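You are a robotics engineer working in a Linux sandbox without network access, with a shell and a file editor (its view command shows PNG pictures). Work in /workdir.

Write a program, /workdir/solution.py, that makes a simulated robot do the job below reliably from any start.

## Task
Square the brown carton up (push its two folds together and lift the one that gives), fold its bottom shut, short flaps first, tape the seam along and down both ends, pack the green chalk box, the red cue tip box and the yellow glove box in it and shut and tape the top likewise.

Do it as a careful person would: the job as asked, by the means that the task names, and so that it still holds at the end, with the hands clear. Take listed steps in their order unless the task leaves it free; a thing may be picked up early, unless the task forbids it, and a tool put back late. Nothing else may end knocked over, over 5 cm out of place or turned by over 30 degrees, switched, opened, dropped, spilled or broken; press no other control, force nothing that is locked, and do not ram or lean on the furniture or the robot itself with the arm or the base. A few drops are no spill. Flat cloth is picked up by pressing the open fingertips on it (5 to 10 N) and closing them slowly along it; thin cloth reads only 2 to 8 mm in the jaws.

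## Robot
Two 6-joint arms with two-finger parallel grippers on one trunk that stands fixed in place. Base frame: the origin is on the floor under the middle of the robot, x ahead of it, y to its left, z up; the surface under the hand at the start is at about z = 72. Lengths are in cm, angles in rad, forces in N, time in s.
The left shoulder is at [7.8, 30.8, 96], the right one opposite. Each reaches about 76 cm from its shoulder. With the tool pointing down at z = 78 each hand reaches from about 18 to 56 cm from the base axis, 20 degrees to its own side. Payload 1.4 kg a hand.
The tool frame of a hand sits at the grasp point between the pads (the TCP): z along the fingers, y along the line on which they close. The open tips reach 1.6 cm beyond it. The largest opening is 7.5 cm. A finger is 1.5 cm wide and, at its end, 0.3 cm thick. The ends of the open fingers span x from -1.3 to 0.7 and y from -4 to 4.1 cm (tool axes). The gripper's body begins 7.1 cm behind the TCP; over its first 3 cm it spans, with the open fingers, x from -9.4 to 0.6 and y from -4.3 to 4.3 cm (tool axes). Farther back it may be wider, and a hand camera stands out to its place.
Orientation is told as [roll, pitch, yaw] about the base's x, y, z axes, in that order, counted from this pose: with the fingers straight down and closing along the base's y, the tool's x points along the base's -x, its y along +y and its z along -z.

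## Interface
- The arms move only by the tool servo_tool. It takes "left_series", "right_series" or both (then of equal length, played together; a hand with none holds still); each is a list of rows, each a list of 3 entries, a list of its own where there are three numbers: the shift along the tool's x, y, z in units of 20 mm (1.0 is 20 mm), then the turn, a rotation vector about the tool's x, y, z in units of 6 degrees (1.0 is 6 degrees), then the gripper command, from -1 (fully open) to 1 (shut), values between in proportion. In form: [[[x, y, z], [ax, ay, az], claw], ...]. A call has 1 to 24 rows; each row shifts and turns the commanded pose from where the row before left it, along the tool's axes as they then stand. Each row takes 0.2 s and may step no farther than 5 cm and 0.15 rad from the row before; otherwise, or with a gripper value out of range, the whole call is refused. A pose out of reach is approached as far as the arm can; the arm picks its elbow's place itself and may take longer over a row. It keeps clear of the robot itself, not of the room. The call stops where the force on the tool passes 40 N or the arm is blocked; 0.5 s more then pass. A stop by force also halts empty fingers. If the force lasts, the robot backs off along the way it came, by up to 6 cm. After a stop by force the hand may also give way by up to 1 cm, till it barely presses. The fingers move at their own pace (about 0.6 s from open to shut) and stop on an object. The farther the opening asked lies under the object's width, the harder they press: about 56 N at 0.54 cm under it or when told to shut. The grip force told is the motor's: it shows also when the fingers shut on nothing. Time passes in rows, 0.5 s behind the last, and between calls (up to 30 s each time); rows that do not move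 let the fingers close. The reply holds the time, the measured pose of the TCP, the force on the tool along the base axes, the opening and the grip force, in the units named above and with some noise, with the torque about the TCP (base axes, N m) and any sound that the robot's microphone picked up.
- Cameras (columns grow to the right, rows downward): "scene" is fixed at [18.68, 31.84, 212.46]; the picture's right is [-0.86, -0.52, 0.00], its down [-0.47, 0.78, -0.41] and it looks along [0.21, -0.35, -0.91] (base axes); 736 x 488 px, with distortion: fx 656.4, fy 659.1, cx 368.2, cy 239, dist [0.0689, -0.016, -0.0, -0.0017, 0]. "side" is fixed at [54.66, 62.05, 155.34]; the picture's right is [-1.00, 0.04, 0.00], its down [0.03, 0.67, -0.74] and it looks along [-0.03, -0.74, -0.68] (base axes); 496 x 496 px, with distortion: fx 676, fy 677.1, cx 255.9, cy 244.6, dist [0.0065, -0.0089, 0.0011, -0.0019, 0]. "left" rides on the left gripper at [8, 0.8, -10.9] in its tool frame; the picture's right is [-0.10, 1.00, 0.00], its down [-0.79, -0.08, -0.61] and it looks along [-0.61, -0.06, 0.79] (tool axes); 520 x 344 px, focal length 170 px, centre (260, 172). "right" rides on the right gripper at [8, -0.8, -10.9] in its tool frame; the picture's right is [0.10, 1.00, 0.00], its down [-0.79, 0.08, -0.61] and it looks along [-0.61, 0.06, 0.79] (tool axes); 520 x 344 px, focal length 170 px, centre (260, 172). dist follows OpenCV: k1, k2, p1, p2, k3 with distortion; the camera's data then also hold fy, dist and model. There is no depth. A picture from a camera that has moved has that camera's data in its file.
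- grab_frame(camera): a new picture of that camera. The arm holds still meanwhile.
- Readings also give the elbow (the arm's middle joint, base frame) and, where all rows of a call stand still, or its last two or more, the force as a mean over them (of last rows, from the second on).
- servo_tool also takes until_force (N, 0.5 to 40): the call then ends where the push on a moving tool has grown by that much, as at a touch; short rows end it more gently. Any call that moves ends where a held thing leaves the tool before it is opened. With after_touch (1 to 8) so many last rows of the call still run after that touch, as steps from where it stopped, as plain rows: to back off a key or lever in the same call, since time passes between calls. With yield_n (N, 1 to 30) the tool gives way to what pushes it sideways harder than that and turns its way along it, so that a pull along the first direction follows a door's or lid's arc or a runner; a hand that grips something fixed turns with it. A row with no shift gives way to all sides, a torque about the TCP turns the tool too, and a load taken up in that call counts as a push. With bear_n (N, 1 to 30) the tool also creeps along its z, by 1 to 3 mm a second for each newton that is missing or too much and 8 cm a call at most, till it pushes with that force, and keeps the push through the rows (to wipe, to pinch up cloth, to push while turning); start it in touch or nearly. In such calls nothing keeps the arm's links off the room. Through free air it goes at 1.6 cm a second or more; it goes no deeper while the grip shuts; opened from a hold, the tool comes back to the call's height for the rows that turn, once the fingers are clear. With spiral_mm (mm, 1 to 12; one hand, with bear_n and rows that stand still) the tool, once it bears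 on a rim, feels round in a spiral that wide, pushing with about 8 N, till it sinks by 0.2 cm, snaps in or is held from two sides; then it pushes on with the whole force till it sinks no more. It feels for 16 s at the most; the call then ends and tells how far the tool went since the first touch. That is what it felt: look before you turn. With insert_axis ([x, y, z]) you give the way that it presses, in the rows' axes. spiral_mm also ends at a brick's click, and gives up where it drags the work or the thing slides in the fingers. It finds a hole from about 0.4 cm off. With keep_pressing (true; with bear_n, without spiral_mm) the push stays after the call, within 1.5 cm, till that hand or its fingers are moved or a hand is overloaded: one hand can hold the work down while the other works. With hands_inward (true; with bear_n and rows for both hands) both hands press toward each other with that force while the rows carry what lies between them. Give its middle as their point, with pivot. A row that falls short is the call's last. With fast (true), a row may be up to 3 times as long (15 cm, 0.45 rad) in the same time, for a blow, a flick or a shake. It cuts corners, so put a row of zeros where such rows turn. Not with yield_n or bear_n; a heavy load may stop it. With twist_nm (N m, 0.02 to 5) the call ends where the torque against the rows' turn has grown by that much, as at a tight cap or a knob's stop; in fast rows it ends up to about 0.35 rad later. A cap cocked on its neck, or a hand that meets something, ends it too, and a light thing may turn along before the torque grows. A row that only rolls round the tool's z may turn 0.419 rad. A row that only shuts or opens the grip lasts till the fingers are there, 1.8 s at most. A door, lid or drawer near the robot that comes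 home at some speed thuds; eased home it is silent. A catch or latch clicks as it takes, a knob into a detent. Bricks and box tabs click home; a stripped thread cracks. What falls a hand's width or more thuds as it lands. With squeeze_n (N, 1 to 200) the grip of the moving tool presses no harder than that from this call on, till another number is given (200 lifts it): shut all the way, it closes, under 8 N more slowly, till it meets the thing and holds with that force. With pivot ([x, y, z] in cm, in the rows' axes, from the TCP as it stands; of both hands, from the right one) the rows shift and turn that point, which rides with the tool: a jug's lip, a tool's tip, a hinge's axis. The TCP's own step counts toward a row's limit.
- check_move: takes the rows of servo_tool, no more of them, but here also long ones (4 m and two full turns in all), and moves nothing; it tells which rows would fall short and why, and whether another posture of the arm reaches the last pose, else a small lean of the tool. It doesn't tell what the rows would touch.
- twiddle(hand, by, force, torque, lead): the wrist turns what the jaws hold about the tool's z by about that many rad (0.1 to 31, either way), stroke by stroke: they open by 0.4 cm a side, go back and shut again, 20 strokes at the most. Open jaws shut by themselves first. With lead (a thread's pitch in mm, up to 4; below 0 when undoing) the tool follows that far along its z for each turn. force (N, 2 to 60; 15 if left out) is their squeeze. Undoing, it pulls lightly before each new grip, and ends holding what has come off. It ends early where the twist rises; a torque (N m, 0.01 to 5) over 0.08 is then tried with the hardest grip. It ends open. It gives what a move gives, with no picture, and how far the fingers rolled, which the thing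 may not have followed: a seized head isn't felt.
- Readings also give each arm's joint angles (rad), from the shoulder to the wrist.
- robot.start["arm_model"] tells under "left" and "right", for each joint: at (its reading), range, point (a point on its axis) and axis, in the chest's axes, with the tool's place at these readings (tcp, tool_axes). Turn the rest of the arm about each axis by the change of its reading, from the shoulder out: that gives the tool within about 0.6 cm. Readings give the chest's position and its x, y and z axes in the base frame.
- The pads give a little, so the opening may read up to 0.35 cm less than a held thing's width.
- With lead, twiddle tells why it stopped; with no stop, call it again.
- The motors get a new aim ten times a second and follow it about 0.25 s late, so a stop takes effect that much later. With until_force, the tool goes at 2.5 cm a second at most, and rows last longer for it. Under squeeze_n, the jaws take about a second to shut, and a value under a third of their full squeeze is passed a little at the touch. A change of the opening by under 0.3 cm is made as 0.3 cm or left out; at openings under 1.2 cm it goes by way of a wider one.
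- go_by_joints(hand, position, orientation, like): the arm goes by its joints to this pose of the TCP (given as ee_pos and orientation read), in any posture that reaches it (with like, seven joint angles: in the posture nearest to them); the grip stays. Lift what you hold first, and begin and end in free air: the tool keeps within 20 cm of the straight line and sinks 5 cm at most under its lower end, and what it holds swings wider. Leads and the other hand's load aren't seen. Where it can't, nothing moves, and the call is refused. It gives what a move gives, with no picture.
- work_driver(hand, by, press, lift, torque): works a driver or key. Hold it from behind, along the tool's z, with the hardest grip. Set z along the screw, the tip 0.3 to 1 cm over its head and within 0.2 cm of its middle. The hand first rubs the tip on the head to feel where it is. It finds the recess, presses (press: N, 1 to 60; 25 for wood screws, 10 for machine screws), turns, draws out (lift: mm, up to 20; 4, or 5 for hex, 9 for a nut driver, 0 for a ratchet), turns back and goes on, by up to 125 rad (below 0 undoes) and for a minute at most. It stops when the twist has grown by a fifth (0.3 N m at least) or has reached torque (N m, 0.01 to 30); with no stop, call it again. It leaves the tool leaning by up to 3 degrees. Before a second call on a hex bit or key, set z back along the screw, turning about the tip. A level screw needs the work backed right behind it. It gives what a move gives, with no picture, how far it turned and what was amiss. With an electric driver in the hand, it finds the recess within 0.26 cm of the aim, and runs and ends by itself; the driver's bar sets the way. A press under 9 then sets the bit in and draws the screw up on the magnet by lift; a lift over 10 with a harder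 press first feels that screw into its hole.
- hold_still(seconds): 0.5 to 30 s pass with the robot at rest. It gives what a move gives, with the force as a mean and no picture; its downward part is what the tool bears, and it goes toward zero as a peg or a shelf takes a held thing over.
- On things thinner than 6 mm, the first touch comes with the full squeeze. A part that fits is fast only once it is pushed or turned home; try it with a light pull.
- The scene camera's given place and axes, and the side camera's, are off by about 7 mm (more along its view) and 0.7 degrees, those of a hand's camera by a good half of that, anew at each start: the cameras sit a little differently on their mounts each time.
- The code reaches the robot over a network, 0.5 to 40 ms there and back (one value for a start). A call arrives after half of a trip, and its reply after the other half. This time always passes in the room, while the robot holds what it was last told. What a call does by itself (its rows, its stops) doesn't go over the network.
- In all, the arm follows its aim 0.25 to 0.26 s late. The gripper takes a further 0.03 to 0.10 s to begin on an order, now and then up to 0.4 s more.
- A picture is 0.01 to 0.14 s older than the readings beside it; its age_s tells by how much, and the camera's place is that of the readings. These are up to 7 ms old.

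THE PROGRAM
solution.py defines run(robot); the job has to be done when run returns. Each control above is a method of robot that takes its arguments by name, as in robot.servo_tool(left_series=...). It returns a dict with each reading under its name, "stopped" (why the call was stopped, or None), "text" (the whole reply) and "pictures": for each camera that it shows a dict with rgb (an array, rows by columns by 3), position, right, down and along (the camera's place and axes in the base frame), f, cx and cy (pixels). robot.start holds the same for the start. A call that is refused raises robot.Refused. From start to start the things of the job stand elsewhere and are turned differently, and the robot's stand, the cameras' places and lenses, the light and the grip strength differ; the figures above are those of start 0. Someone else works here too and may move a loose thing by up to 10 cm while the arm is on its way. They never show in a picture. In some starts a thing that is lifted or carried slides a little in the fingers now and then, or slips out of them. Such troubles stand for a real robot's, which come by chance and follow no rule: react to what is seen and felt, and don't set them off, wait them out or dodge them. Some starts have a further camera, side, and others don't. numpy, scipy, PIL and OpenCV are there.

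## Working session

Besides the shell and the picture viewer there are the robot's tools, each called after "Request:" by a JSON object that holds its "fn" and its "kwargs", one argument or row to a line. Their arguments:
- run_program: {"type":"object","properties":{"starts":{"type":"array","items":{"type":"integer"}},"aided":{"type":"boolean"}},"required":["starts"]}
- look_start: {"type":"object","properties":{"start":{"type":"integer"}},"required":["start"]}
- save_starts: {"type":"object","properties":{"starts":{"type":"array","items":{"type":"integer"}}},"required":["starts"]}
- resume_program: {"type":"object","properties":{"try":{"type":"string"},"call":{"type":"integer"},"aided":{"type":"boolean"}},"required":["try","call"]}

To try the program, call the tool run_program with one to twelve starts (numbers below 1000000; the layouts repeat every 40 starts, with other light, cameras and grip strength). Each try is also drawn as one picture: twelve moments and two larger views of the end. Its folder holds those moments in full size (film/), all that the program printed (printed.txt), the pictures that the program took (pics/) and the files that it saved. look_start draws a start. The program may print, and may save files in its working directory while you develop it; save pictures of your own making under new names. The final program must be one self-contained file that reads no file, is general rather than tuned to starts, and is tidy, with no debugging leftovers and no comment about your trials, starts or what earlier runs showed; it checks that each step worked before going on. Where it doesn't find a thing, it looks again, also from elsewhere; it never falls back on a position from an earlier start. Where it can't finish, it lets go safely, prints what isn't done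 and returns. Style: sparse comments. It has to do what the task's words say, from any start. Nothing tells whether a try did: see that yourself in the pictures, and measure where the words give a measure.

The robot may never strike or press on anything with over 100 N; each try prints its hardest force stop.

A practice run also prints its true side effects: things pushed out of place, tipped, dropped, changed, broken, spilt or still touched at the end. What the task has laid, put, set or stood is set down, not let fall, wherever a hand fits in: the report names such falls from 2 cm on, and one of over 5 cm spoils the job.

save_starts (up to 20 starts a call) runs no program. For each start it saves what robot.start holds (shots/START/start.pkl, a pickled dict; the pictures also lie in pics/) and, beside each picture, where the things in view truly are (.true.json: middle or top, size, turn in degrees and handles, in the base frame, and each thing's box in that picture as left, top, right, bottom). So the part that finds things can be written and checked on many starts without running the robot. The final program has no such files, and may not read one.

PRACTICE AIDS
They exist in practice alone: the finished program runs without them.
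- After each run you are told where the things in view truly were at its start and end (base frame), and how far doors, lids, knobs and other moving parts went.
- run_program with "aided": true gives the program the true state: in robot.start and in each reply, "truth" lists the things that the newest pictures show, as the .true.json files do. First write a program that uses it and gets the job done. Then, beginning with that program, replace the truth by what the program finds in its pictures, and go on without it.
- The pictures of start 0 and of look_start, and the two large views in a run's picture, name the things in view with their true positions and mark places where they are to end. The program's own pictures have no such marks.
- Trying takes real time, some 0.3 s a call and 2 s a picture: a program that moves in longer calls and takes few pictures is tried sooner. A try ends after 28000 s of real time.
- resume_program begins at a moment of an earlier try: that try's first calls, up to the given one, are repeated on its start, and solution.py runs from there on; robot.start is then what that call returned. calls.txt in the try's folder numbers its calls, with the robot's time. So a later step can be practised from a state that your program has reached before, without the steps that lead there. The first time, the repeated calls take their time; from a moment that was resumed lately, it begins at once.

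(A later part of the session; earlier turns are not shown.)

Request:
{"fn": "run_program", "kwargs": {
  "starts": [84,88,93,94,95,96,98,99,100,101],
  "aided": true
}}

```text
start 84: the program ran to its end; ended at 897 s after 497 calls; force stops 0; side effects: prize tips on the floor; picture: runs/105_start84/film.png
truly, at the start (base frame, cm): brown carton middle [47.6, -15.5, 72.2], turned -171.0 degrees; green chalk box middle [51.6, 8.4, 73.4], turned 63.0 degrees; brown carton inside top [46.8, -11.1, 79.8], turned -171.0 degrees; red cue tip box middle [38.6, 3.3, 73.5], turned -133.0 degrees; yellow glove box middle [68.5, -5.9, 73.7], turned -96.0 degrees; brown carton back bottom flap middle [31.3, -9.1, 73.1], turned to 0.0 degrees (shut 90.0, open 0.0); brown carton back top flap middle [34.2, -26.6, 73.1], turned to 0.0 degrees (shut 90.0, open 0.0); brown carton right bottom flap middle [27.9, -10.1, 72.4], turned to -0.0 degrees (shut 90.0, open 0.0); brown carton back wall middle [32.8, -17.9, 73.1], turned to 178.0 degrees (shut 90.0, open 0.0); brown carton front bottom flap middle [46.1, -6.7, 72.2], turned to 0.0 degrees (shut 90.0, open 0.0); brown carton left bottom flap middle [49.7, -6.5, 72.8], turned to 0.0 degrees (shut 90.0, open 0.0); brown carton front top flap middle [49.0, -24.2, 72.2], turned to 0.0 degrees (shut 90.0, open 0.0); brown carton left top flap middle [52.4, -23.3, 72.8], turned to 0.0 degrees (shut 90.0, open 0.0); brown carton left wall middle [51.0, -14.9, 72.8], turned to 2.0 degrees (shut 90.0, open 0.0); carton leaflet middle [62.3, -40.7, 85.3], turned -140.0 degrees; red tape gun middle [18.0, -47.7, 74.9], turned -64.0 degrees
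truly, at the end (base frame, cm): brown carton middle [63.1, -2.1, 84.0], turned -49.0 degrees; green chalk box middle [51.7, 8.5, 73.4], turned 64.0 degrees; brown carton inside top [62.2, -10.8, 82.9], turned -49.0 degrees; red cue tip box middle [34.7, 41.5, 1.5], turned 25.0 degrees; yellow glove box middle [68.9, -6.0, 73.7], turned -96.0 degrees; brown carton right wall middle [60.0, -10.0, 95.0], turned to 87.4 degrees (shut 90.0, open 0.0); brown carton right top flap middle [53.2, -5.2, 96.5], turned to 0.1 degrees (shut 90.0, open 0.0); brown carton back wall middle [54.2, -14.7, 84.0], turned to 92.6 degrees (shut 90.0, open 0.0); brown carton right bottom flap middle [63.0, -12.0, 90.5], turned to 94.4 degrees (shut 90.0, open 0.0); brown carton back top flap middle [47.1, -9.6, 85.6], turned to 1.4 degrees (shut 90.0, open 0.0); brown carton front top flap middle [55.9, 2.9, 85.7], turned to 1.2 degrees (shut 90.0, open 0.0); brown carton back bottom flap middle [60.5, -14.4, 83.2], turned to 90.3 degrees (shut 90.0, open 0.0); carton leaflet middle [62.9, -40.8, 85.3], turned -139.0 degrees; brown carton front bottom flap middle [64.9, -8.0, 82.9], turned to 90.2 degrees (shut 90.0, open 0.0); brown carton left bottom flap middle [61.6, -9.8, 75.9], turned to 90.6 degrees (shut 90.0, open 0.0); brown carton left top flap middle [50.4, -2.0, 74.7], turned to 1.2 degrees (shut 90.0, open 0.0)
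truly, parts that move: brown carton back bottom flap turns from 90 (shut) to 0 (open) degrees: 0 at the start, -0.4 to 90.5 on the way, 90.3 at the end; brown carton back top flap turns from 90 (shut) to 0 (open) degrees: 0 at the start, -4.3 to 1.4 on the way, 1.4 at the end; brown carton right bottom flap turns from 90 (shut) to 0 (open) degrees: -0 at the start, -1.8 to 159.9 on the way, 94.4 at the end; brown carton back wall turns from 90 (shut) to 0 (open) degrees: 178 at the start, 45 to 178 on the way, 92.6 at the end; brown carton front bottom flap turns from 90 (shut) to 0 (open) degrees: 0 at the start, 0 to 90.4 on the way, 90.2 at the end; brown carton left bottom flap turns from 90 (shut) to 0 (open) degrees: 0 at the start, 0 to 152.2 on the way, 90.6 at the end; brown carton front top flap turns from 90 (shut) to 0 (open) degrees: 0 at the start, 0 to 3.4 on the way, 1.2 at the end; brown carton left top flap turns from 90 (shut) to 0 (open) degrees: 0 at the start, 0 to 1.2 on the way, 1.2 at the end
Trouble: the carton has slipped from the fingertips
Trouble: the carton has slipped from the fingertips
Trouble: the arms have no room for it
Trouble: the arms have no room for it
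Trouble: the arms have no room for it
STOPPED turning it over : the arms have no room for it t892

start 88: the program ran to its end; ended at 1364 s after 714 calls; force stops 0; side effects: none; picture: runs/105_start88/film.png
truly, at the start (base frame, cm): brown carton middle [39.7, -12.9, 72.2], turned -150.0 degrees; green chalk box middle [38.7, 6.9, 73.4], turned 43.0 degrees; brown carton inside top [37.5, -9.1, 79.8], turned -150.0 degrees; red cue tip box middle [54.0, 7.0, 73.5], turned 141.0 degrees; yellow glove box middle [64.6, -3.4, 73.7], turned -45.0 degrees; brown carton back wall middle [26.7, -20.4, 73.1], turned to 178.0 degrees (shut 90.0, open 0.0); brown carton back top flap middle [31.1, -28.1, 73.1], turned to 0.0 degrees (shut 90.0, open 0.0); brown carton left bottom flap middle [38.6, -3.8, 72.8], turned to 0.0 degrees (shut 90.0, open 0.0); brown carton front top flap middle [44.1, -20.7, 72.2], turned to 0.0 degrees (shut 90.0, open 0.0); brown carton front bottom flap middle [35.3, -5.2, 72.2], turned to 0.0 degrees (shut 90.0, open 0.0); brown carton back bottom flap middle [22.3, -12.6, 73.1], turned to 0.0 degrees (shut 90.0, open 0.0); brown carton left wall middle [42.8, -11.2, 72.8], turned to 2.0 degrees (shut 90.0, open 0.0); brown carton left top flap middle [47.0, -18.6, 72.8], turned to 0.0 degrees (shut 90.0, open 0.0); red tape gun middle [15.6, -36.4, 74.9], turned -53.0 degrees; carton leaflet middle [52.5, -45.0, 85.3], turned -137.0 degrees
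truly, at the end (base frame, cm): brown carton middle [47.6, 1.4, 77.2], turned -40.0 degrees; green chalk box middle [46.2, -3.0, 74.0], turned -37.0 degrees; brown carton inside top [42.7, -4.5, 72.8], turned -40.0 degrees; red cue tip box middle [43.1, -9.3, 74.2], turned 142.0 degrees; yellow glove box middle [42.5, -4.8, 77.1], turned -125.0 degrees; brown carton left top flap middle [37.3, 0.1, 81.7], turned to 93.9 degrees (shut 90.0, open 0.0); red tape gun middle [18.7, -36.1, 74.9], turned -57.0 degrees; brown carton left wall middle [34.3, 2.5, 77.2], turned to 87.9 degrees (shut 90.0, open 0.0); brown carton front top flap middle [45.2, -1.5, 82.3], turned to 90.4 degrees (shut 90.0, open 0.0); brown carton back top flap middle [40.7, -7.8, 82.3], turned to 90.3 degrees (shut 90.0, open 0.0); brown carton back wall middle [38.2, -10.8, 77.2], turned to 92.1 degrees (shut 90.0, open 0.0); carton leaflet middle [54.2, -46.3, 85.3], turned -135.0 degrees; brown carton right top flap middle [48.5, -9.5, 81.8], turned to 91.0 degrees (shut 90.0, open 0.0); brown carton left bottom flap middle [37.3, 0.1, 72.5], turned to 89.7 degrees (shut 90.0, open 0.0); brown carton right wall middle [51.5, -11.8, 77.2], turned to 87.9 degrees (shut 90.0, open 0.0); brown carton front bottom flap middle [45.2, -1.5, 72.2], turned to 90.0 degrees (shut 90.0, open 0.0)
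truly, parts that move: brown carton back wall turns from 90 (shut) to 0 (open) degrees: 178 at the start, 45 to 178 on the way, 92.1 at the end; brown carton back top flap turns from 90 (shut) to 0 (open) degrees: 0 at the start, -7.1 to 90.4 on the way, 90.3 at the end; brown carton left bottom flap turns from 90 (shut) to 0 (open) degrees: 0 at the start, 0 to 149.1 on the way, 89.7 at the end; brown carton front top flap turns from 90 (shut) to 0 (open) degrees: 0 at the start, 0 to 90.4 on the way, 90.4 at the end; brown carton front bottom flap turns from 90 (shut) to 0 (open) degrees: 0 at the start, 0 to 90.3 on the way, 90 at the end; brown carton back bottom flap turns from 90 (shut) to 0 (open) degrees: 0 at the start, 0 to 90.3 on the way, 90 at the end; brown carton left wall turns from 90 (shut) to 0 (open) degrees: 2 at the start, 2 to 135 on the way, 87.9 at the end; brown carton left top flap turns from 90 (shut) to 0 (open) degrees: 0 at the start, 0 to 156.5 on the way, 93.9 at the end
Trouble: the carton has slipped from the fingertips
Trouble: the carton has slipped from the fingertips
END t1364

start 93: the program ran to its end; ended at 1695 s after 897 calls; force stops 1, the hardest at 40 N; side effects: none; picture: runs/105_start93/film.png
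truly, at the start (base frame, cm): brown carton middle [36.6, -1.5, 72.2], turned -145.0 degrees; green chalk box middle [44.5, 18.3, 73.4], turned 23.0 degrees; brown carton inside top [34.0, 2.2, 79.8], turned -145.0 degrees; red cue tip box middle [66.0, 6.2, 73.5], turned 132.0 degrees; yellow glove box middle [56.1, 4.8, 73.7], turned 129.0 degrees; brown carton back wall middle [24.3, -10.1, 73.1], turned to 178.0 degrees (shut 90.0, open 0.0); brown carton back top flap middle [29.3, -17.4, 73.1], turned to 0.0 degrees (shut 90.0, open 0.0); brown carton left wall middle [39.5, 0.5, 72.8], turned to 2.0 degrees (shut 90.0, open 0.0); brown carton front top flap middle [41.6, -8.8, 72.2], turned to 0.0 degrees (shut 90.0, open 0.0); brown carton left top flap middle [44.3, -6.5, 72.8], turned to 0.0 degrees (shut 90.0, open 0.0); brown carton back bottom flap middle [19.2, -2.8, 73.1], turned to 0.0 degrees (shut 90.0, open 0.0); brown carton front bottom flap middle [31.5, 5.8, 72.2], turned to 0.0 degrees (shut 90.0, open 0.0); brown carton left bottom flap middle [34.6, 7.5, 72.8], turned to 0.0 degrees (shut 90.0, open 0.0); red tape gun middle [10.9, -32.0, 74.9], turned -23.0 degrees; carton leaflet middle [50.0, -39.2, 85.3], turned -136.0 degrees
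truly, at the end (base frame, cm): brown carton middle [47.1, 0.9, 77.2], turned -40.0 degrees; green chalk box middle [46.2, -4.7, 74.1], turned -35.0 degrees; brown carton inside top [42.2, -4.9, 72.8], turned -40.0 degrees; red cue tip box middle [43.5, -10.6, 74.3], turned 143.0 degrees; yellow glove box middle [42.3, -4.5, 77.1], turned 49.0 degrees; brown carton left top flap middle [36.8, -0.3, 81.8], turned to 91.6 degrees (shut 90.0, open 0.0); carton leaflet middle [51.3, -40.1, 85.3], turned -134.0 degrees; brown carton back top flap middle [40.1, -8.2, 82.3], turned to 90.3 degrees (shut 90.0, open 0.0); brown carton left wall middle [33.8, 2.0, 77.2], turned to 87.9 degrees (shut 90.0, open 0.0); brown carton front top flap middle [44.6, -2.0, 82.3], turned to 90.3 degrees (shut 90.0, open 0.0); red tape gun middle [12.6, -32.0, 74.9], turned -25.0 degrees; brown carton back wall middle [37.6, -11.2, 77.2], turned to 92.1 degrees (shut 90.0, open 0.0); brown carton right top flap middle [47.9, -9.9, 81.9], turned to 90.1 degrees (shut 90.0, open 0.0); brown carton left bottom flap middle [36.8, -0.3, 72.5], turned to 89.7 degrees (shut 90.0, open 0.0); brown carton right wall middle [50.9, -12.3, 77.2], turned to 87.9 degrees (shut 90.0, open 0.0); brown carton back bottom flap middle [40.1, -8.2, 72.2], turned to 90.0 degrees (shut 90.0, open 0.0)
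truly, parts that move: brown carton back wall turns from 90 (shut) to 0 (open) degrees: 178 at the start, 45 to 178 on the way, 92.1 at the end; brown carton back top flap turns from 90 (shut) to 0 (open) degrees: 0 at the start, -2 to 90.3 on the way, 90.3 at the end; brown carton left wall turns from 90 (shut) to 0 (open) degrees: 2 at the start, 2 to 135 on the way, 87.9 at the end; brown carton front top flap turns from 90 (shut) to 0 (open) degrees: 0 at the start, 0 to 90.3 on the way, 90.3 at the end; brown carton left top flap turns from 90 (shut) to 0 (open) degrees: 0 at the start, -1 to 154.7 on the way, 91.6 at the end; brown carton back bottom flap turns from 90 (shut) to 0 (open) degrees: 0 at the start, -0.5 to 90.3 on the way, 90 at the end; brown carton front bottom flap turns from 90 (shut) to 0 (open) degrees: 0 at the start, -0.6 to 90.3 on the way, 90 at the end; brown carton left bottom flap turns from 90 (shut) to 0 (open) degrees: 0 at the start, -1.3 to 150.5 on the way, 89.7 at the end
Trouble: stopped in row 7 (right hand): the force on the tool passed its limit at 40 N (the readings are from after the stop); the commanded pose is now the measured one
Trouble: the folds do not give
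Trouble: the carton has slipped from the fingertips
END t1695

start 94: the program ran to its end; ended at 615 s after 340 calls; force stops 0; side effects: none; picture: runs/105_start94/film.png
truly, at the start (base frame, cm): green chalk box middle [41.9, 12.6, 73.4], turned 80.0 degrees; brown carton inside top [34.8, -9.8, 79.8], turned -143.0 degrees; red cue tip box middle [59.5, -14.0, 73.5], turned -167.0 degrees; yellow glove box middle [53.7, 6.5, 73.7], turned 69.0 degrees; brown carton left bottom flap middle [35.2, -4.5, 72.8], turned to 0.0 degrees (shut 90.0, open 0.0); brown carton back wall middle [25.6, -22.4, 73.1], turned to 178.0 degrees (shut 90.0, open 0.0); brown carton front bottom flap middle [32.2, -6.3, 72.2], turned to 0.0 degrees (shut 90.0, open 0.0); brown carton back bottom flap middle [20.2, -15.4, 73.1], turned to 0.0 degrees (shut 90.0, open 0.0); brown carton left wall middle [40.3, -11.2, 72.8], turned to 2.0 degrees (shut 90.0, open 0.0); brown carton back top flap middle [31.0, -29.5, 73.1], turned to 0.0 degrees (shut 90.0, open 0.0); brown carton front top flap middle [42.9, -20.4, 72.2], turned to 0.0 degrees (shut 90.0, open 0.0); brown carton left top flap middle [45.5, -18.0, 72.8], turned to 0.0 degrees (shut 90.0, open 0.0); carton leaflet middle [43.7, -42.6, 85.3], turned -143.0 degrees; red tape gun middle [5.7, -36.5, 74.9], turned -60.0 degrees
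truly, at the end (base frame, cm): brown carton middle [40.6, -12.0, 84.6], turned -29.0 degrees; green chalk box middle [44.2, 19.3, 73.4], turned 171.0 degrees; brown carton inside top [44.4, -5.3, 89.1], turned -29.0 degrees; red cue tip box middle [63.0, -12.9, 73.5], turned -164.0 degrees; yellow glove box middle [64.1, -2.7, 73.7], turned 71.0 degrees; brown carton front bottom flap middle [42.1, -9.4, 92.1], turned to 52.2 degrees (shut 90.0, open 0.0); brown carton back bottom flap middle [46.8, -1.3, 92.0], turned to 52.4 degrees (shut 90.0, open 0.0); brown carton left bottom flap middle [38.0, -1.8, 89.3], turned to 90.5 degrees (shut 90.0, open 0.0); brown carton left wall middle [34.7, 0.1, 84.6], turned to 89.5 degrees (shut 90.0, open 0.0); carton leaflet middle [43.7, -42.6, 85.3], turned -143.0 degrees; brown carton back wall middle [48.2, 1.4, 84.6], turned to 90.5 degrees (shut 90.0, open 0.0); brown carton right bottom flap middle [50.9, -8.9, 89.2], turned to 92.1 degrees (shut 90.0, open 0.0); brown carton front top flap middle [40.7, -11.8, 75.8], turned to 2.7 degrees (shut 90.0, open 0.0); brown carton left top flap middle [34.7, 0.1, 76.2], turned to 1.2 degrees (shut 90.0, open 0.0); brown carton back top flap middle [48.2, 1.2, 75.8], turned to 2.0 degrees (shut 90.0, open 0.0); brown carton right top flap middle [54.1, -10.7, 76.2], turned to 1.2 degrees (shut 90.0, open 0.0)
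truly, parts that move: brown carton left bottom flap turns from 90 (shut) to 0 (open) degrees: 0 at the start, -0.7 to 150.9 on the way, 90.5 at the end; brown carton back wall turns from 90 (shut) to 0 (open) degrees: 178 at the start, 45 to 178 on the way, 90.5 at the end; brown carton front bottom flap turns from 90 (shut) to 0 (open) degrees: 0 at the start, -1.7 to 90.4 on the way, 52.2 at the end; brown carton back bottom flap turns from 90 (shut) to 0 (open) degrees: 0 at the start, -1.4 to 90.4 on the way, 52.4 at the end; brown carton left wall turns from 90 (shut) to 0 (open) degrees: 2 at the start, 2 to 135 on the way, 89.5 at the end; brown carton back top flap turns from 90 (shut) to 0 (open) degrees: 0 at the start, 0 to 10.3 on the way, 2 at the end; brown carton front top flap turns from 90 (shut) to 0 (open) degrees: 0 at the start, -0.3 to 12.8 on the way, 2.7 at the end; brown carton left top flap turns from 90 (shut) to 0 (open) degrees: 0 at the start, 0 to 1.4 on the way, 1.2 at the end
Trouble: the tape gun is not to be seen
Trouble: the tape gun is not to be seen
Trouble: the tape gun is not to be seen
Trouble: the tape gun is not to be seen
STOPPED taping its bottom : the tape gun is not to be seen t610

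start 95: the program ran to its end; ended at 1540 s after 775 calls; force stops 3, the hardest at 40 N; side effects: none; picture: runs/105_start95/film.png
truly, at the start (base frame, cm): brown carton middle [33.0, -19.6, 72.2], turned -162.0 degrees; green chalk box middle [43.5, 7.2, 73.4], turned -164.0 degrees; brown carton inside top [31.6, -15.4, 79.8], turned -162.0 degrees; red cue tip box middle [66.3, -3.0, 73.5], turned 131.0 degrees; yellow glove box middle [51.8, -5.7, 73.7], turned 8.0 degrees; brown carton left top flap middle [39.0, -26.5, 72.8], turned to 0.0 degrees (shut 90.0, open 0.0); brown carton front top flap middle [35.8, -28.0, 72.2], turned to 0.0 degrees (shut 90.0, open 0.0); brown carton left wall middle [36.3, -18.5, 72.8], turned to 2.0 degrees (shut 90.0, open 0.0); brown carton back top flap middle [21.6, -32.8, 73.1], turned to 0.0 degrees (shut 90.0, open 0.0); brown carton left bottom flap middle [33.6, -10.4, 72.8], turned to 0.0 degrees (shut 90.0, open 0.0); brown carton back wall middle [18.8, -24.3, 73.1], turned to 178.0 degrees (shut 90.0, open 0.0); brown carton front bottom flap middle [30.2, -11.2, 72.2], turned to 0.0 degrees (shut 90.0, open 0.0); brown carton back bottom flap middle [16.0, -15.9, 73.1], turned to 0.0 degrees (shut 90.0, open 0.0); red tape gun middle [19.1, -46.4, 74.9], turned -40.0 degrees; carton leaflet middle [56.5, -49.7, 85.3], turned -133.0 degrees
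truly, at the end (base frame, cm): brown carton middle [36.2, -13.8, 77.2], turned 135.0 degrees; green chalk box middle [44.7, -7.1, 74.0], turned 137.0 degrees; brown carton inside top [41.6, -8.3, 72.8], turned 135.0 degrees; red cue tip box middle [41.0, -12.4, 74.1], turned 133.0 degrees; yellow glove box middle [42.1, -8.2, 77.2], turned 45.0 degrees; brown carton front top flap middle [38.9, -11.1, 82.3], turned to 90.3 degrees (shut 90.0, open 0.0); brown carton left top flap middle [46.6, -13.4, 81.9], turned to 90.2 degrees (shut 90.0, open 0.0); brown carton right top flap middle [36.3, -2.8, 81.8], turned to 91.4 degrees (shut 90.0, open 0.0); brown carton right wall middle [33.5, -0.2, 77.2], turned to 87.8 degrees (shut 90.0, open 0.0); red tape gun middle [20.7, -45.6, 74.9], turned -51.0 degrees; brown carton back top flap middle [44.0, -5.2, 82.3], turned to 90.3 degrees (shut 90.0, open 0.0); brown carton left wall middle [49.4, -16.0, 77.2], turned to 87.8 degrees (shut 90.0, open 0.0); brown carton back wall middle [46.7, -2.5, 77.2], turned to 92.2 degrees (shut 90.0, open 0.0); carton leaflet middle [56.8, -50.1, 85.3], turned -135.0 degrees; brown carton front bottom flap middle [38.9, -11.1, 72.2], turned to 90.0 degrees (shut 90.0, open 0.0); brown carton left bottom flap middle [46.6, -13.4, 72.5], turned to 89.7 degrees (shut 90.0, open 0.0)
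truly, parts that move: brown carton left top flap turns from 90 (shut) to 0 (open) degrees: 0 at the start, 0 to 144.1 on the way, 90.2 at the end; brown carton front top flap turns from 90 (shut) to 0 (open) degrees: 0 at the start, -0.1 to 90.3 on the way, 90.3 at the end; brown carton left wall turns from 90 (shut) to 0 (open) degrees: 2 at the start, 2 to 135 on the way, 87.8 at the end; brown carton back top flap turns from 90 (shut) to 0 (open) degrees: 0 at the start, -0.3 to 90.3 on the way, 90.3 at the end; brown carton left bottom flap turns from 90 (shut) to 0 (open) degrees: 0 at the start, -1.8 to 158.1 on the way, 89.7 at the end; brown carton back wall turns from 90 (shut) to 0 (open) degrees: 178 at the start, 45 to 178 on the way, 92.2 at the end; brown carton front bottom flap turns from 90 (shut) to 0 (open) degrees: 0 at the start, -4.3 to 90.4 on the way, 90 at the end; brown carton back bottom flap turns from 90 (shut) to 0 (open) degrees: 0 at the start, -0.9 to 90.5 on the way, 90 at the end
Trouble: stopped in row 10 (left hand): the force on the tool passed its limit at 40 N (the readings are from after the stop); the commanded pose is now the measured one
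Trouble: stopped in row 9 (left hand): the force on the tool passed its limit at 40 N (the readings are from after the stop); the commanded pose is now the measured one
Trouble: stopped in row 8 (left hand): the force on the tool passed its limit at 40 N (the readings are from after the stop); the commanded pose is now the measured one
END t1540

start 96: the program ran to its end; ended at 870 s after 475 calls; force stops 10, the hardest at 91 N; side effects: none; picture: runs/105_start96/film.png
truly, at the start (base frame, cm): brown carton middle [43.7, -22.2, 72.2], turned -166.0 degrees; green chalk box middle [60.1, 5.7, 73.4], turned 137.0 degrees; brown carton inside top [42.7, -17.9, 79.8], turned -166.0 degrees; red cue tip box middle [55.8, -2.8, 73.5], turned -72.0 degrees; yellow glove box middle [44.1, 0.2, 73.7], turned 39.0 degrees; brown carton back wall middle [29.2, -25.8, 73.1], turned to 178.0 degrees (shut 90.0, open 0.0); brown carton back bottom flap middle [27.1, -17.2, 73.1], turned to 0.0 degrees (shut 90.0, open 0.0); brown carton back top flap middle [31.3, -34.5, 73.1], turned to 0.0 degrees (shut 90.0, open 0.0); brown carton right bottom flap middle [23.8, -18.4, 72.4], turned to -0.0 degrees (shut 90.0, open 0.0); brown carton front bottom flap middle [41.6, -13.6, 72.2], turned to 0.0 degrees (shut 90.0, open 0.0); brown carton left wall middle [47.2, -21.4, 72.8], turned to 2.0 degrees (shut 90.0, open 0.0); brown carton front top flap middle [45.9, -30.9, 72.2], turned to 0.0 degrees (shut 90.0, open 0.0); brown carton left bottom flap middle [45.1, -13.1, 72.8], turned to 0.0 degrees (shut 90.0, open 0.0); brown carton left top flap middle [49.2, -29.6, 72.8], turned to 0.0 degrees (shut 90.0, open 0.0); red tape gun middle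 [14.8, -44.2, 74.9], turned -40.0 degrees
truly, at the end (base frame, cm): brown carton middle [53.6, -14.8, 72.2], turned -115.0 degrees; green chalk box middle [60.1, 5.7, 73.4], turned 137.0 degrees; brown carton inside top [49.6, -12.9, 79.8], turned -115.0 degrees; red cue tip box middle [52.4, 12.4, 73.5], turned 63.0 degrees; yellow glove box middle [41.5, 3.4, 73.7], turned 39.0 degrees; red tape gun middle [14.8, -44.2, 74.9], turned -40.0 degrees; brown carton left bottom flap middle [47.4, -8.0, 73.0], turned to -1.2 degrees (shut 90.0, open 0.0); brown carton right bottom flap middle [38.0, -27.9, 72.5], turned to 0.4 degrees (shut 90.0, open 0.0); brown carton back bottom flap middle [39.2, -24.5, 73.2], turned to -0.0 degrees (shut 90.0, open 0.0); brown carton front bottom flap middle [45.6, -11.0, 72.3], turned to 1.2 degrees (shut 90.0, open 0.0); brown carton right wall middle [45.7, -31.5, 72.5], turned to 2.5 degrees (shut 90.0, open 0.0); brown carton left wall middle [55.1, -11.6, 72.9], turned to 2.5 degrees (shut 90.0, open 0.0); brown carton back wall middle [47.2, -28.3, 73.2], turned to 177.5 degrees (shut 90.0, open 0.0); brown carton right top flap middle [53.4, -35.1, 72.5], turned to 0.7 degrees (shut 90.0, open 0.0); cracked collar middle [3.9, -68.9, 72.9], turned -135.0 degrees; white collar middle [-3.2, -61.9, 72.9], turned -135.0 degrees
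truly, parts that move: brown carton back wall turns from 90 (shut) to 0 (open) degrees: 178 at the start, 127.6 to 178 on the way, 177.5 at the end; brown carton back bottom flap turns from 90 (shut) to 0 (open) degrees: 0 at the start, 0 to 0.2 on the way, -0 at the end; brown carton back top flap turns from 90 (shut) to 0 (open) degrees: 0 at the start, -1.3 to 0.5 on the way, -1.3 at the end; brown carton right bottom flap turns from 90 (shut) to 0 (open) degrees: -0 at the start, -0.3 to 0.5 on the way, 0.4 at the end; brown carton front bottom flap turns from 90 (shut) to 0 (open) degrees: 0 at the start, 0 to 1.4 on the way, 1.2 at the end; brown carton left wall turns from 90 (shut) to 0 (open) degrees: 2 at the start, 2 to 52.4 on the way, 2.5 at the end; brown carton front top flap turns from 90 (shut) to 0 (open) degrees: 0 at the start, 0 to 1.5 on the way, 0.3 at the end; brown carton left bottom flap turns from 90 (shut) to 0 (open) degrees: 0 at the start, -1.3 to 0.1 on the way, -1.2 at the end
Trouble: the folds do not give
Trouble: stopped in row 5 (right hand): the force on the tool passed its limit at 91 N (the readings are from after the stop); the commanded pose is now the measured one
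Trouble: stopped in row 2 (left hand): the force on the tool passed its limit at 41 N (the readings are from after the stop); the commanded pose is now the measured one
Trouble: stopped in row 15 (left hand): the force on the tool passed its limit at 40 N (the readings are from after the stop); the commanded pose is now the measured one
Trouble: stopped in row 11 (left hand): the force on the tool passed its limit at 40 N (the readings are from after the stop); the commanded pose is now the measured one
Trouble: stopped in row 16 (left hand): the force on the tool passed its limit at 40 N (the readings are from after the stop); the commanded pose is now the measured one
Trouble: stopped in row 16 (left hand): the force on the tool passed its limit at 40 N (the readings are from after the stop); the commanded pose is now the measured one
Trouble: stopped in row 2 (left hand): the force on the tool passed its limit at 40 N (the readings are from after the stop); the commanded pose is now the measured one
Trouble: stopped in row 11 (left hand): the force on the tool passed its limit at 40 N (the readings are from after the stop); the commanded pose is now the measured one
Trouble: stopped in row 5 (left hand): the force on the tool passed its limit at 49 N (the readings are from after the stop); the commanded pose is now the measured one
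Trouble: stopped in row 12 (left hand): the force on the tool passed its limit at 40 N (the readings are from after the stop); the commanded pose is now the measured one
STOPPED squaring the carton up : stopped in row 12 (left hand): the force on the tool passed its limit at 40 N (the readings are from after the stop); the commanded pose is now the me t865

start 98: the program ran to its end; ended at 750 s after 367 calls; force stops 0; side effects: none; picture: runs/105_start98/film.png
truly, at the start (base frame, cm): brown carton middle [43.5, -7.3, 72.2], turned -125.0 degrees; green chalk box middle [55.6, 15.7, 73.4], turned -153.0 degrees; brown carton inside top [39.8, -4.7, 79.8], turned -125.0 degrees; red cue tip box middle [60.4, 3.9, 73.5], turned 172.0 degrees; yellow glove box middle [72.4, -11.6, 73.7], turned 124.0 degrees; brown carton back wall middle [34.8, -19.5, 73.1], turned to 178.0 degrees (shut 90.0, open 0.0); brown carton back bottom flap middle [27.5, -14.4, 73.1], turned to 0.0 degrees (shut 90.0, open 0.0); brown carton back top flap middle [42.0, -24.7, 73.1], turned to 0.0 degrees (shut 90.0, open 0.0); brown carton front bottom flap middle [36.2, -2.2, 72.2], turned to 0.0 degrees (shut 90.0, open 0.0); brown carton left wall middle [45.5, -4.4, 72.8], turned to 2.0 degrees (shut 90.0, open 0.0); brown carton front top flap middle [50.7, -12.5, 72.2], turned to 0.0 degrees (shut 90.0, open 0.0); brown carton left bottom flap middle [38.6, 0.5, 72.8], turned to 0.0 degrees (shut 90.0, open 0.0); brown carton left top flap middle [52.4, -9.4, 72.8], turned to 0.0 degrees (shut 90.0, open 0.0); red tape gun middle [30.4, -40.3, 74.9], turned -64.0 degrees
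truly, at the end (base frame, cm): brown carton middle [48.1, 2.7, 84.6], turned 147.0 degrees; green chalk box middle [54.7, 15.3, 73.4], turned -152.0 degrees; brown carton inside top [44.0, -3.8, 89.1], turned 147.0 degrees; red cue tip box middle [67.5, 11.7, 73.5], turned 172.0 degrees; yellow glove box middle [72.4, -11.6, 73.7], turned 124.0 degrees; brown carton back bottom flap middle [41.4, -6.7, 89.7], turned to 89.8 degrees (shut 90.0, open 0.0); brown carton right bottom flap middle [37.4, 0.3, 89.0], turned to 94.7 degrees (shut 90.0, open 0.0); brown carton right wall middle [34.3, 2.4, 84.6], turned to 87.4 degrees (shut 90.0, open 0.0); brown carton front bottom flap middle [46.1, -0.5, 89.7], turned to 90.4 degrees (shut 90.0, open 0.0); brown carton back wall middle [39.3, -9.9, 84.6], turned to 92.6 degrees (shut 90.0, open 0.0); brown carton left bottom flap middle [50.0, -7.4, 89.2], turned to 92.1 degrees (shut 90.0, open 0.0); brown carton right top flap middle [34.3, 2.5, 76.2], turned to 0.0 degrees (shut 90.0, open 0.0); brown carton left wall middle [53.1, -9.6, 84.6], turned to 87.4 degrees (shut 90.0, open 0.0); brown carton front top flap middle [48.1, 2.6, 75.8], turned to 1.7 degrees (shut 90.0, open 0.0); brown carton back top flap middle [39.3, -9.8, 75.8], turned to 1.0 degrees (shut 90.0, open 0.0); brown carton left top flap middle [53.1, -9.6, 76.2], turned to 0.1 degrees (shut 90.0, open 0.0)
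truly, parts that move: brown carton back wall turns from 90 (shut) to 0 (open) degrees: 178 at the start, 45 to 178 on the way, 92.6 at the end; brown carton back bottom flap turns from 90 (shut) to 0 (open) degrees: 0 at the start, -1.4 to 90.4 on the way, 89.8 at the end; brown carton back top flap turns from 90 (shut) to 0 (open) degrees: 0 at the start, -1.5 to 2.2 on the way, 1 at the end; brown carton front bottom flap turns from 90 (shut) to 0 (open) degrees: 0 at the start, -0.9 to 90.4 on the way, 90.4 at the end; brown carton left wall turns from 90 (shut) to 0 (open) degrees: 2 at the start, 2 to 135 on the way, 87.4 at the end; brown carton front top flap turns from 90 (shut) to 0 (open) degrees: 0 at the start, 0 to 3.8 on the way, 1.7 at the end; brown carton left bottom flap turns from 90 (shut) to 0 (open) degrees: 0 at the start, 0 to 153.6 on the way, 92.1 at the end; brown carton left top flap turns from 90 (shut) to 0 (open) degrees: 0 at the start, 0 to 0.1 on the way, 0.1 at the end
Trouble: the folds do not give
STOPPED taping its bottom : no tape is to be seen on the seam t745

start 99: the program ran to its end; ended at 1698 s after 912 calls; force stops 0; side effects: none; picture: runs/105_start99/film.png
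truly, at the start (base frame, cm): brown carton middle [41.2, -9.9, 72.2], turned -129.0 degrees; green chalk box middle [41.0, 13.1, 73.4], turned -118.0 degrees; brown carton inside top [37.7, -7.1, 79.8], turned -129.0 degrees; red cue tip box middle [55.1, 8.0, 73.5], turned -158.0 degrees; yellow glove box middle [61.6, -0.1, 73.7], turned 37.0 degrees; brown carton back bottom flap middle [24.9, -16.0, 73.1], turned to 0.0 degrees (shut 90.0, open 0.0); brown carton back wall middle [31.8, -21.6, 73.1], turned to 178.0 degrees (shut 90.0, open 0.0); brown carton right bottom flap middle [23.0, -19.0, 72.4], turned to -0.0 degrees (shut 90.0, open 0.0); brown carton back top flap middle [38.8, -27.1, 73.1], turned to 0.0 degrees (shut 90.0, open 0.0); brown carton front bottom flap middle [34.3, -4.3, 72.2], turned to 0.0 degrees (shut 90.0, open 0.0); brown carton left bottom flap middle [36.8, -1.8, 72.8], turned to 0.0 degrees (shut 90.0, open 0.0); brown carton left wall middle [43.4, -7.1, 72.8], turned to 2.0 degrees (shut 90.0, open 0.0); brown carton front top flap middle [48.1, -15.4, 72.2], turned to 0.0 degrees (shut 90.0, open 0.0); brown carton left top flap middle [50.0, -12.4, 72.8], turned to 0.0 degrees (shut 90.0, open 0.0); carton leaflet middle [55.8, -34.2, 85.3], turned -126.0 degrees; red tape gun middle [13.7, -40.5, 74.9], turned -53.0 degrees
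truly, at the end (base frame, cm): brown carton middle [37.6, -5.7, 77.2], turned 139.0 degrees; green chalk box middle [48.1, 0.4, 74.1], turned -41.0 degrees; brown carton inside top [42.6, 0.2, 72.8], turned 139.0 degrees; red cue tip box middle [43.2, -3.9, 74.2], turned 142.0 degrees; yellow glove box middle [37.7, 2.7, 74.4], turned 45.0 degrees; brown carton right top flap middle [37.1, 4.7, 81.9], turned to 90.0 degrees (shut 90.0, open 0.0); brown carton back top flap middle [45.4, 2.8, 82.3], turned to 90.3 degrees (shut 90.0, open 0.0); brown carton right wall middle [34.3, 7.3, 77.2], turned to 91.5 degrees (shut 90.0, open 0.0); brown carton front top flap middle [40.1, -2.8, 82.3], turned to 90.3 degrees (shut 90.0, open 0.0); brown carton back wall middle [47.9, 5.7, 77.2], turned to 88.5 degrees (shut 90.0, open 0.0); red tape gun middle [13.6, -40.6, 74.9], turned -52.0 degrees; carton leaflet middle [56.5, -35.3, 85.3], turned -129.0 degrees; brown carton left top flap middle [48.4, -4.7, 81.9], turned to 90.0 degrees (shut 90.0, open 0.0); brown carton back bottom flap middle [45.4, 2.8, 72.2], turned to 90.0 degrees (shut 90.0, open 0.0); brown carton front bottom flap middle [40.1, -2.8, 72.2], turned to 90.0 degrees (shut 90.0, open 0.0); brown carton left wall middle [51.2, -7.2, 77.2], turned to 91.5 degrees (shut 90.0, open 0.0)
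truly, parts that move: brown carton back bottom flap turns from 90 (shut) to 0 (open) degrees: 0 at the start, -1.1 to 90.3 on the way, 90 at the end; brown carton back wall turns from 90 (shut) to 0 (open) degrees: 178 at the start, 45 to 178 on the way, 88.5 at the end; brown carton right bottom flap turns from 90 (shut) to 0 (open) degrees: -0 at the start, -0 to 152.4 on the way, 89.7 at the end; brown carton back top flap turns from 90 (shut) to 0 (open) degrees: 0 at the start, -10.9 to 90.3 on the way, 90.3 at the end; brown carton front bottom flap turns from 90 (shut) to 0 (open) degrees: 0 at the start, -2.8 to 90.4 on the way, 90 at the end; brown carton left bottom flap turns from 90 (shut) to 0 (open) degrees: 0 at the start, -1.4 to 152.9 on the way, 89.7 at the end; brown carton left wall turns from 90 (shut) to 0 (open) degrees: 2 at the start, 2 to 135 on the way, 91.5 at the end; brown carton front top flap turns from 90 (shut) to 0 (open) degrees: 0 at the start, -11.8 to 90.3 on the way, 90.3 at the end
Trouble: the carton has slipped from the fingertips
Trouble: the carton has slipped from the fingertips
Trouble: the carton has slipped from the fingertips
Trouble: the carton has slipped from the fingertips
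Trouble: the yellow box has not gone in
Trouble: the yellow box has not gone in
Trouble: a flap does not go down
END t1698

start 100: the program ran to its end; ended at 1490 s after 787 calls; force stops 0; side effects: none; picture: runs/105_start100/film.png
truly, at the start (base frame, cm): brown carton middle [46.3, -10.2, 72.2], turned -137.0 degrees; green chalk box middle [42.4, 17.4, 73.4], turned 162.0 degrees; brown carton inside top [43.3, -6.9, 79.8], turned -137.0 degrees; red cue tip box middle [57.1, 14.2, 73.5], turned 115.0 degrees; yellow glove box middle [62.9, 0.1, 73.7], turned -20.0 degrees; brown carton back bottom flap middle [29.3, -14.0, 73.1], turned to 0.0 degrees (shut 90.0, open 0.0); brown carton back wall middle [35.4, -20.5, 73.1], turned to 178.0 degrees (shut 90.0, open 0.0); brown carton left bottom flap middle [43.0, -1.6, 72.8], turned to 0.0 degrees (shut 90.0, open 0.0); brown carton front bottom flap middle [40.2, -3.7, 72.2], turned to 0.0 degrees (shut 90.0, open 0.0); brown carton back top flap middle [41.5, -26.9, 73.1], turned to 0.0 degrees (shut 90.0, open 0.0); brown carton left wall middle [48.9, -7.8, 72.8], turned to 2.0 degrees (shut 90.0, open 0.0); brown carton front top flap middle [52.4, -16.6, 72.2], turned to 0.0 degrees (shut 90.0, open 0.0); brown carton left top flap middle [54.7, -13.9, 72.8], turned to 0.0 degrees (shut 90.0, open 0.0); red tape gun middle [11.9, -34.1, 74.9], turned -51.0 degrees; carton leaflet middle [65.3, -29.5, 85.3], turned -142.0 degrees
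truly, at the end (base frame, cm): brown carton middle [38.5, -11.5, 77.2], turned 141.0 degrees; green chalk box middle [46.7, -4.7, 74.0], turned 144.0 degrees; brown carton inside top [43.4, -5.6, 72.8], turned 141.0 degrees; red cue tip box middle [43.8, -10.3, 74.2], turned 141.0 degrees; yellow glove box middle [43.4, -5.5, 77.1], turned -125.0 degrees; brown carton right top flap middle [37.6, -0.6, 81.8], turned to 91.7 degrees (shut 90.0, open 0.0); brown carton front top flap middle [40.9, -8.6, 82.3], turned to 90.3 degrees (shut 90.0, open 0.0); brown carton right wall middle [34.5, 1.7, 77.2], turned to 87.8 degrees (shut 90.0, open 0.0); brown carton back top flap middle [45.4, -2.3, 82.3], turned to 90.3 degrees (shut 90.0, open 0.0); red tape gun middle [14.0, -34.0, 74.9], turned -52.0 degrees; brown carton left top flap middle [48.8, -10.2, 81.9], turned to 90.4 degrees (shut 90.0, open 0.0); brown carton back wall middle [47.8, 0.7, 77.2], turned to 92.2 degrees (shut 90.0, open 0.0); brown carton left wall middle [51.8, -12.5, 77.2], turned to 87.8 degrees (shut 90.0, open 0.0); brown carton front bottom flap middle [40.9, -8.6, 72.2], turned to 90.0 degrees (shut 90.0, open 0.0); brown carton back bottom flap middle [45.4, -2.3, 72.2], turned to 90.0 degrees (shut 90.0, open 0.0); carton leaflet middle [65.5, -29.6, 85.3], turned -142.0 degrees
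truly, parts that move: brown carton back bottom flap turns from 90 (shut) to 0 (open) degrees: 0 at the start, -1.1 to 90.5 on the way, 90 at the end; brown carton back wall turns from 90 (shut) to 0 (open) degrees: 178 at the start, 45 to 178 on the way, 92.2 at the end; brown carton left bottom flap turns from 90 (shut) to 0 (open) degrees: 0 at the start, -2.1 to 159.1 on the way, 89.7 at the end; brown carton front bottom flap turns from 90 (shut) to 0 (open) degrees: 0 at the start, 0 to 90.4 on the way, 90 at the end; brown carton back top flap turns from 90 (shut) to 0 (open) degrees: 0 at the start, -0.6 to 90.4 on the way, 90.3 at the end; brown carton left wall turns from 90 (shut) to 0 (open) degrees: 2 at the start, 2 to 135 on the way, 87.8 at the end; brown carton front top flap turns from 90 (shut) to 0 (open) degrees: 0 at the start, -2.3 to 90.3 on the way, 90.3 at the end; brown carton left top flap turns from 90 (shut) to 0 (open) degrees: 0 at the start, 0 to 144.1 on the way, 90.4 at the end
Trouble: the carton has slipped from the fingertips
END t1490

start 101: the program ran to its end; ended at 1481 s after 755 calls; force stops 4, the hardest at 60 N; side effects: none; picture: runs/105_start101/film.png
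truly, at the start (base frame, cm): brown carton middle [50.2, -11.1, 72.2], turned -124.0 degrees; green chalk box middle [56.6, 16.3, 73.4], turned 26.0 degrees; brown carton inside top [46.5, -8.6, 79.8], turned -124.0 degrees; red cue tip box middle [61.1, 6.6, 73.5], turned 34.0 degrees; yellow glove box middle [72.7, -0.4, 73.7], turned 77.0 degrees; brown carton back bottom flap middle [34.4, -18.5, 73.1], turned to 0.0 degrees (shut 90.0, open 0.0); brown carton right bottom flap middle [32.7, -21.6, 72.4], turned to -0.0 degrees (shut 90.0, open 0.0); brown carton front bottom flap middle [42.8, -6.1, 72.2], turned to 0.0 degrees (shut 90.0, open 0.0); brown carton back wall middle [41.7, -23.5, 73.1], turned to 178.0 degrees (shut 90.0, open 0.0); brown carton left bottom flap middle [45.1, -3.4, 72.8], turned to 0.0 degrees (shut 90.0, open 0.0); red tape gun middle [17.9, -35.7, 74.9], turned -41.0 degrees; brown carton left wall middle [52.1, -8.2, 72.8], turned to 2.0 degrees (shut 90.0, open 0.0); brown carton back top flap middle [49.1, -28.5, 73.1], turned to 0.0 degrees (shut 90.0, open 0.0); brown carton front top flap middle [57.5, -16.1, 72.2], turned to 0.0 degrees (shut 90.0, open 0.0); brown carton left top flap middle [59.2, -13.0, 72.8], turned to 0.0 degrees (shut 90.0, open 0.0)
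truly, at the end (base frame, cm): brown carton middle [47.0, 0.0, 77.2], turned -39.0 degrees; green chalk box middle [46.1, -5.1, 74.0], turned -37.0 degrees; brown carton inside top [42.2, -6.0, 72.8], turned -39.0 degrees; red cue tip box middle [42.1, -10.5, 74.1], turned -38.0 degrees; yellow glove box middle [43.0, -5.7, 77.2], turned 51.0 degrees; brown carton left top flap middle [36.6, -1.4, 81.9], turned to 90.0 degrees (shut 90.0, open 0.0); red tape gun middle [19.4, -35.4, 74.9], turned -48.0 degrees; brown carton back top flap middle [40.0, -9.2, 82.3], turned to 90.3 degrees (shut 90.0, open 0.0); brown carton front top flap middle [44.6, -3.0, 82.3], turned to 90.3 degrees (shut 90.0, open 0.0); brown carton left wall middle [33.6, 0.9, 77.2], turned to 88.6 degrees (shut 90.0, open 0.0); brown carton back wall middle [37.6, -12.2, 77.2], turned to 91.4 degrees (shut 90.0, open 0.0); brown carton right top flap middle [48.0, -10.8, 81.9], turned to 90.0 degrees (shut 90.0, open 0.0); brown carton right wall middle [51.0, -13.2, 77.2], turned to 88.6 degrees (shut 90.0, open 0.0); brown carton left bottom flap middle [36.6, -1.4, 72.5], turned to 89.7 degrees (shut 90.0, open 0.0); brown carton back bottom flap middle [40.0, -9.2, 72.2], turned to 90.0 degrees (shut 90.0, open 0.0); brown carton front bottom flap middle [44.6, -3.0, 72.2], turned to 90.0 degrees (shut 90.0, open 0.0)
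truly, parts that move: brown carton back bottom flap turns from 90 (shut) to 0 (open) degrees: 0 at the start, -0.3 to 90.3 on the way, 90 at the end; brown carton right bottom flap turns from 90 (shut) to 0 (open) degrees: -0 at the start, -2.7 to 151.4 on the way, 89.7 at the end; brown carton front bottom flap turns from 90 (shut) to 0 (open) degrees: 0 at the start, -0.3 to 90.3 on the way, 90 at the end; brown carton back wall turns from 90 (shut) to 0 (open) degrees: 178 at the start, 45 to 178 on the way, 91.4 at the end; brown carton left bottom flap turns from 90 (shut) to 0 (open) degrees: 0 at the start, 0 to 151.3 on the way, 89.7 at the end; brown carton left wall turns from 90 (shut) to 0 (open) degrees: 2 at the start, 2 to 135 on the way, 88.6 at the end; brown carton back top flap turns from 90 (shut) to 0 (open) degrees: 0 at the start, -0.7 to 90.3 on the way, 90.3 at the end; brown carton front top flap turns from 90 (shut) to 0 (open) degrees: 0 at the start, 0 to 90.3 on the way, 90.3 at the end
Trouble: the carton has slipped from the fingertips
Trouble: stopped in row 21 (right hand): the force on the tool passed its limit at 54 N (the readings are from after the stop); the commanded pose is now the measured one
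END t1481
```

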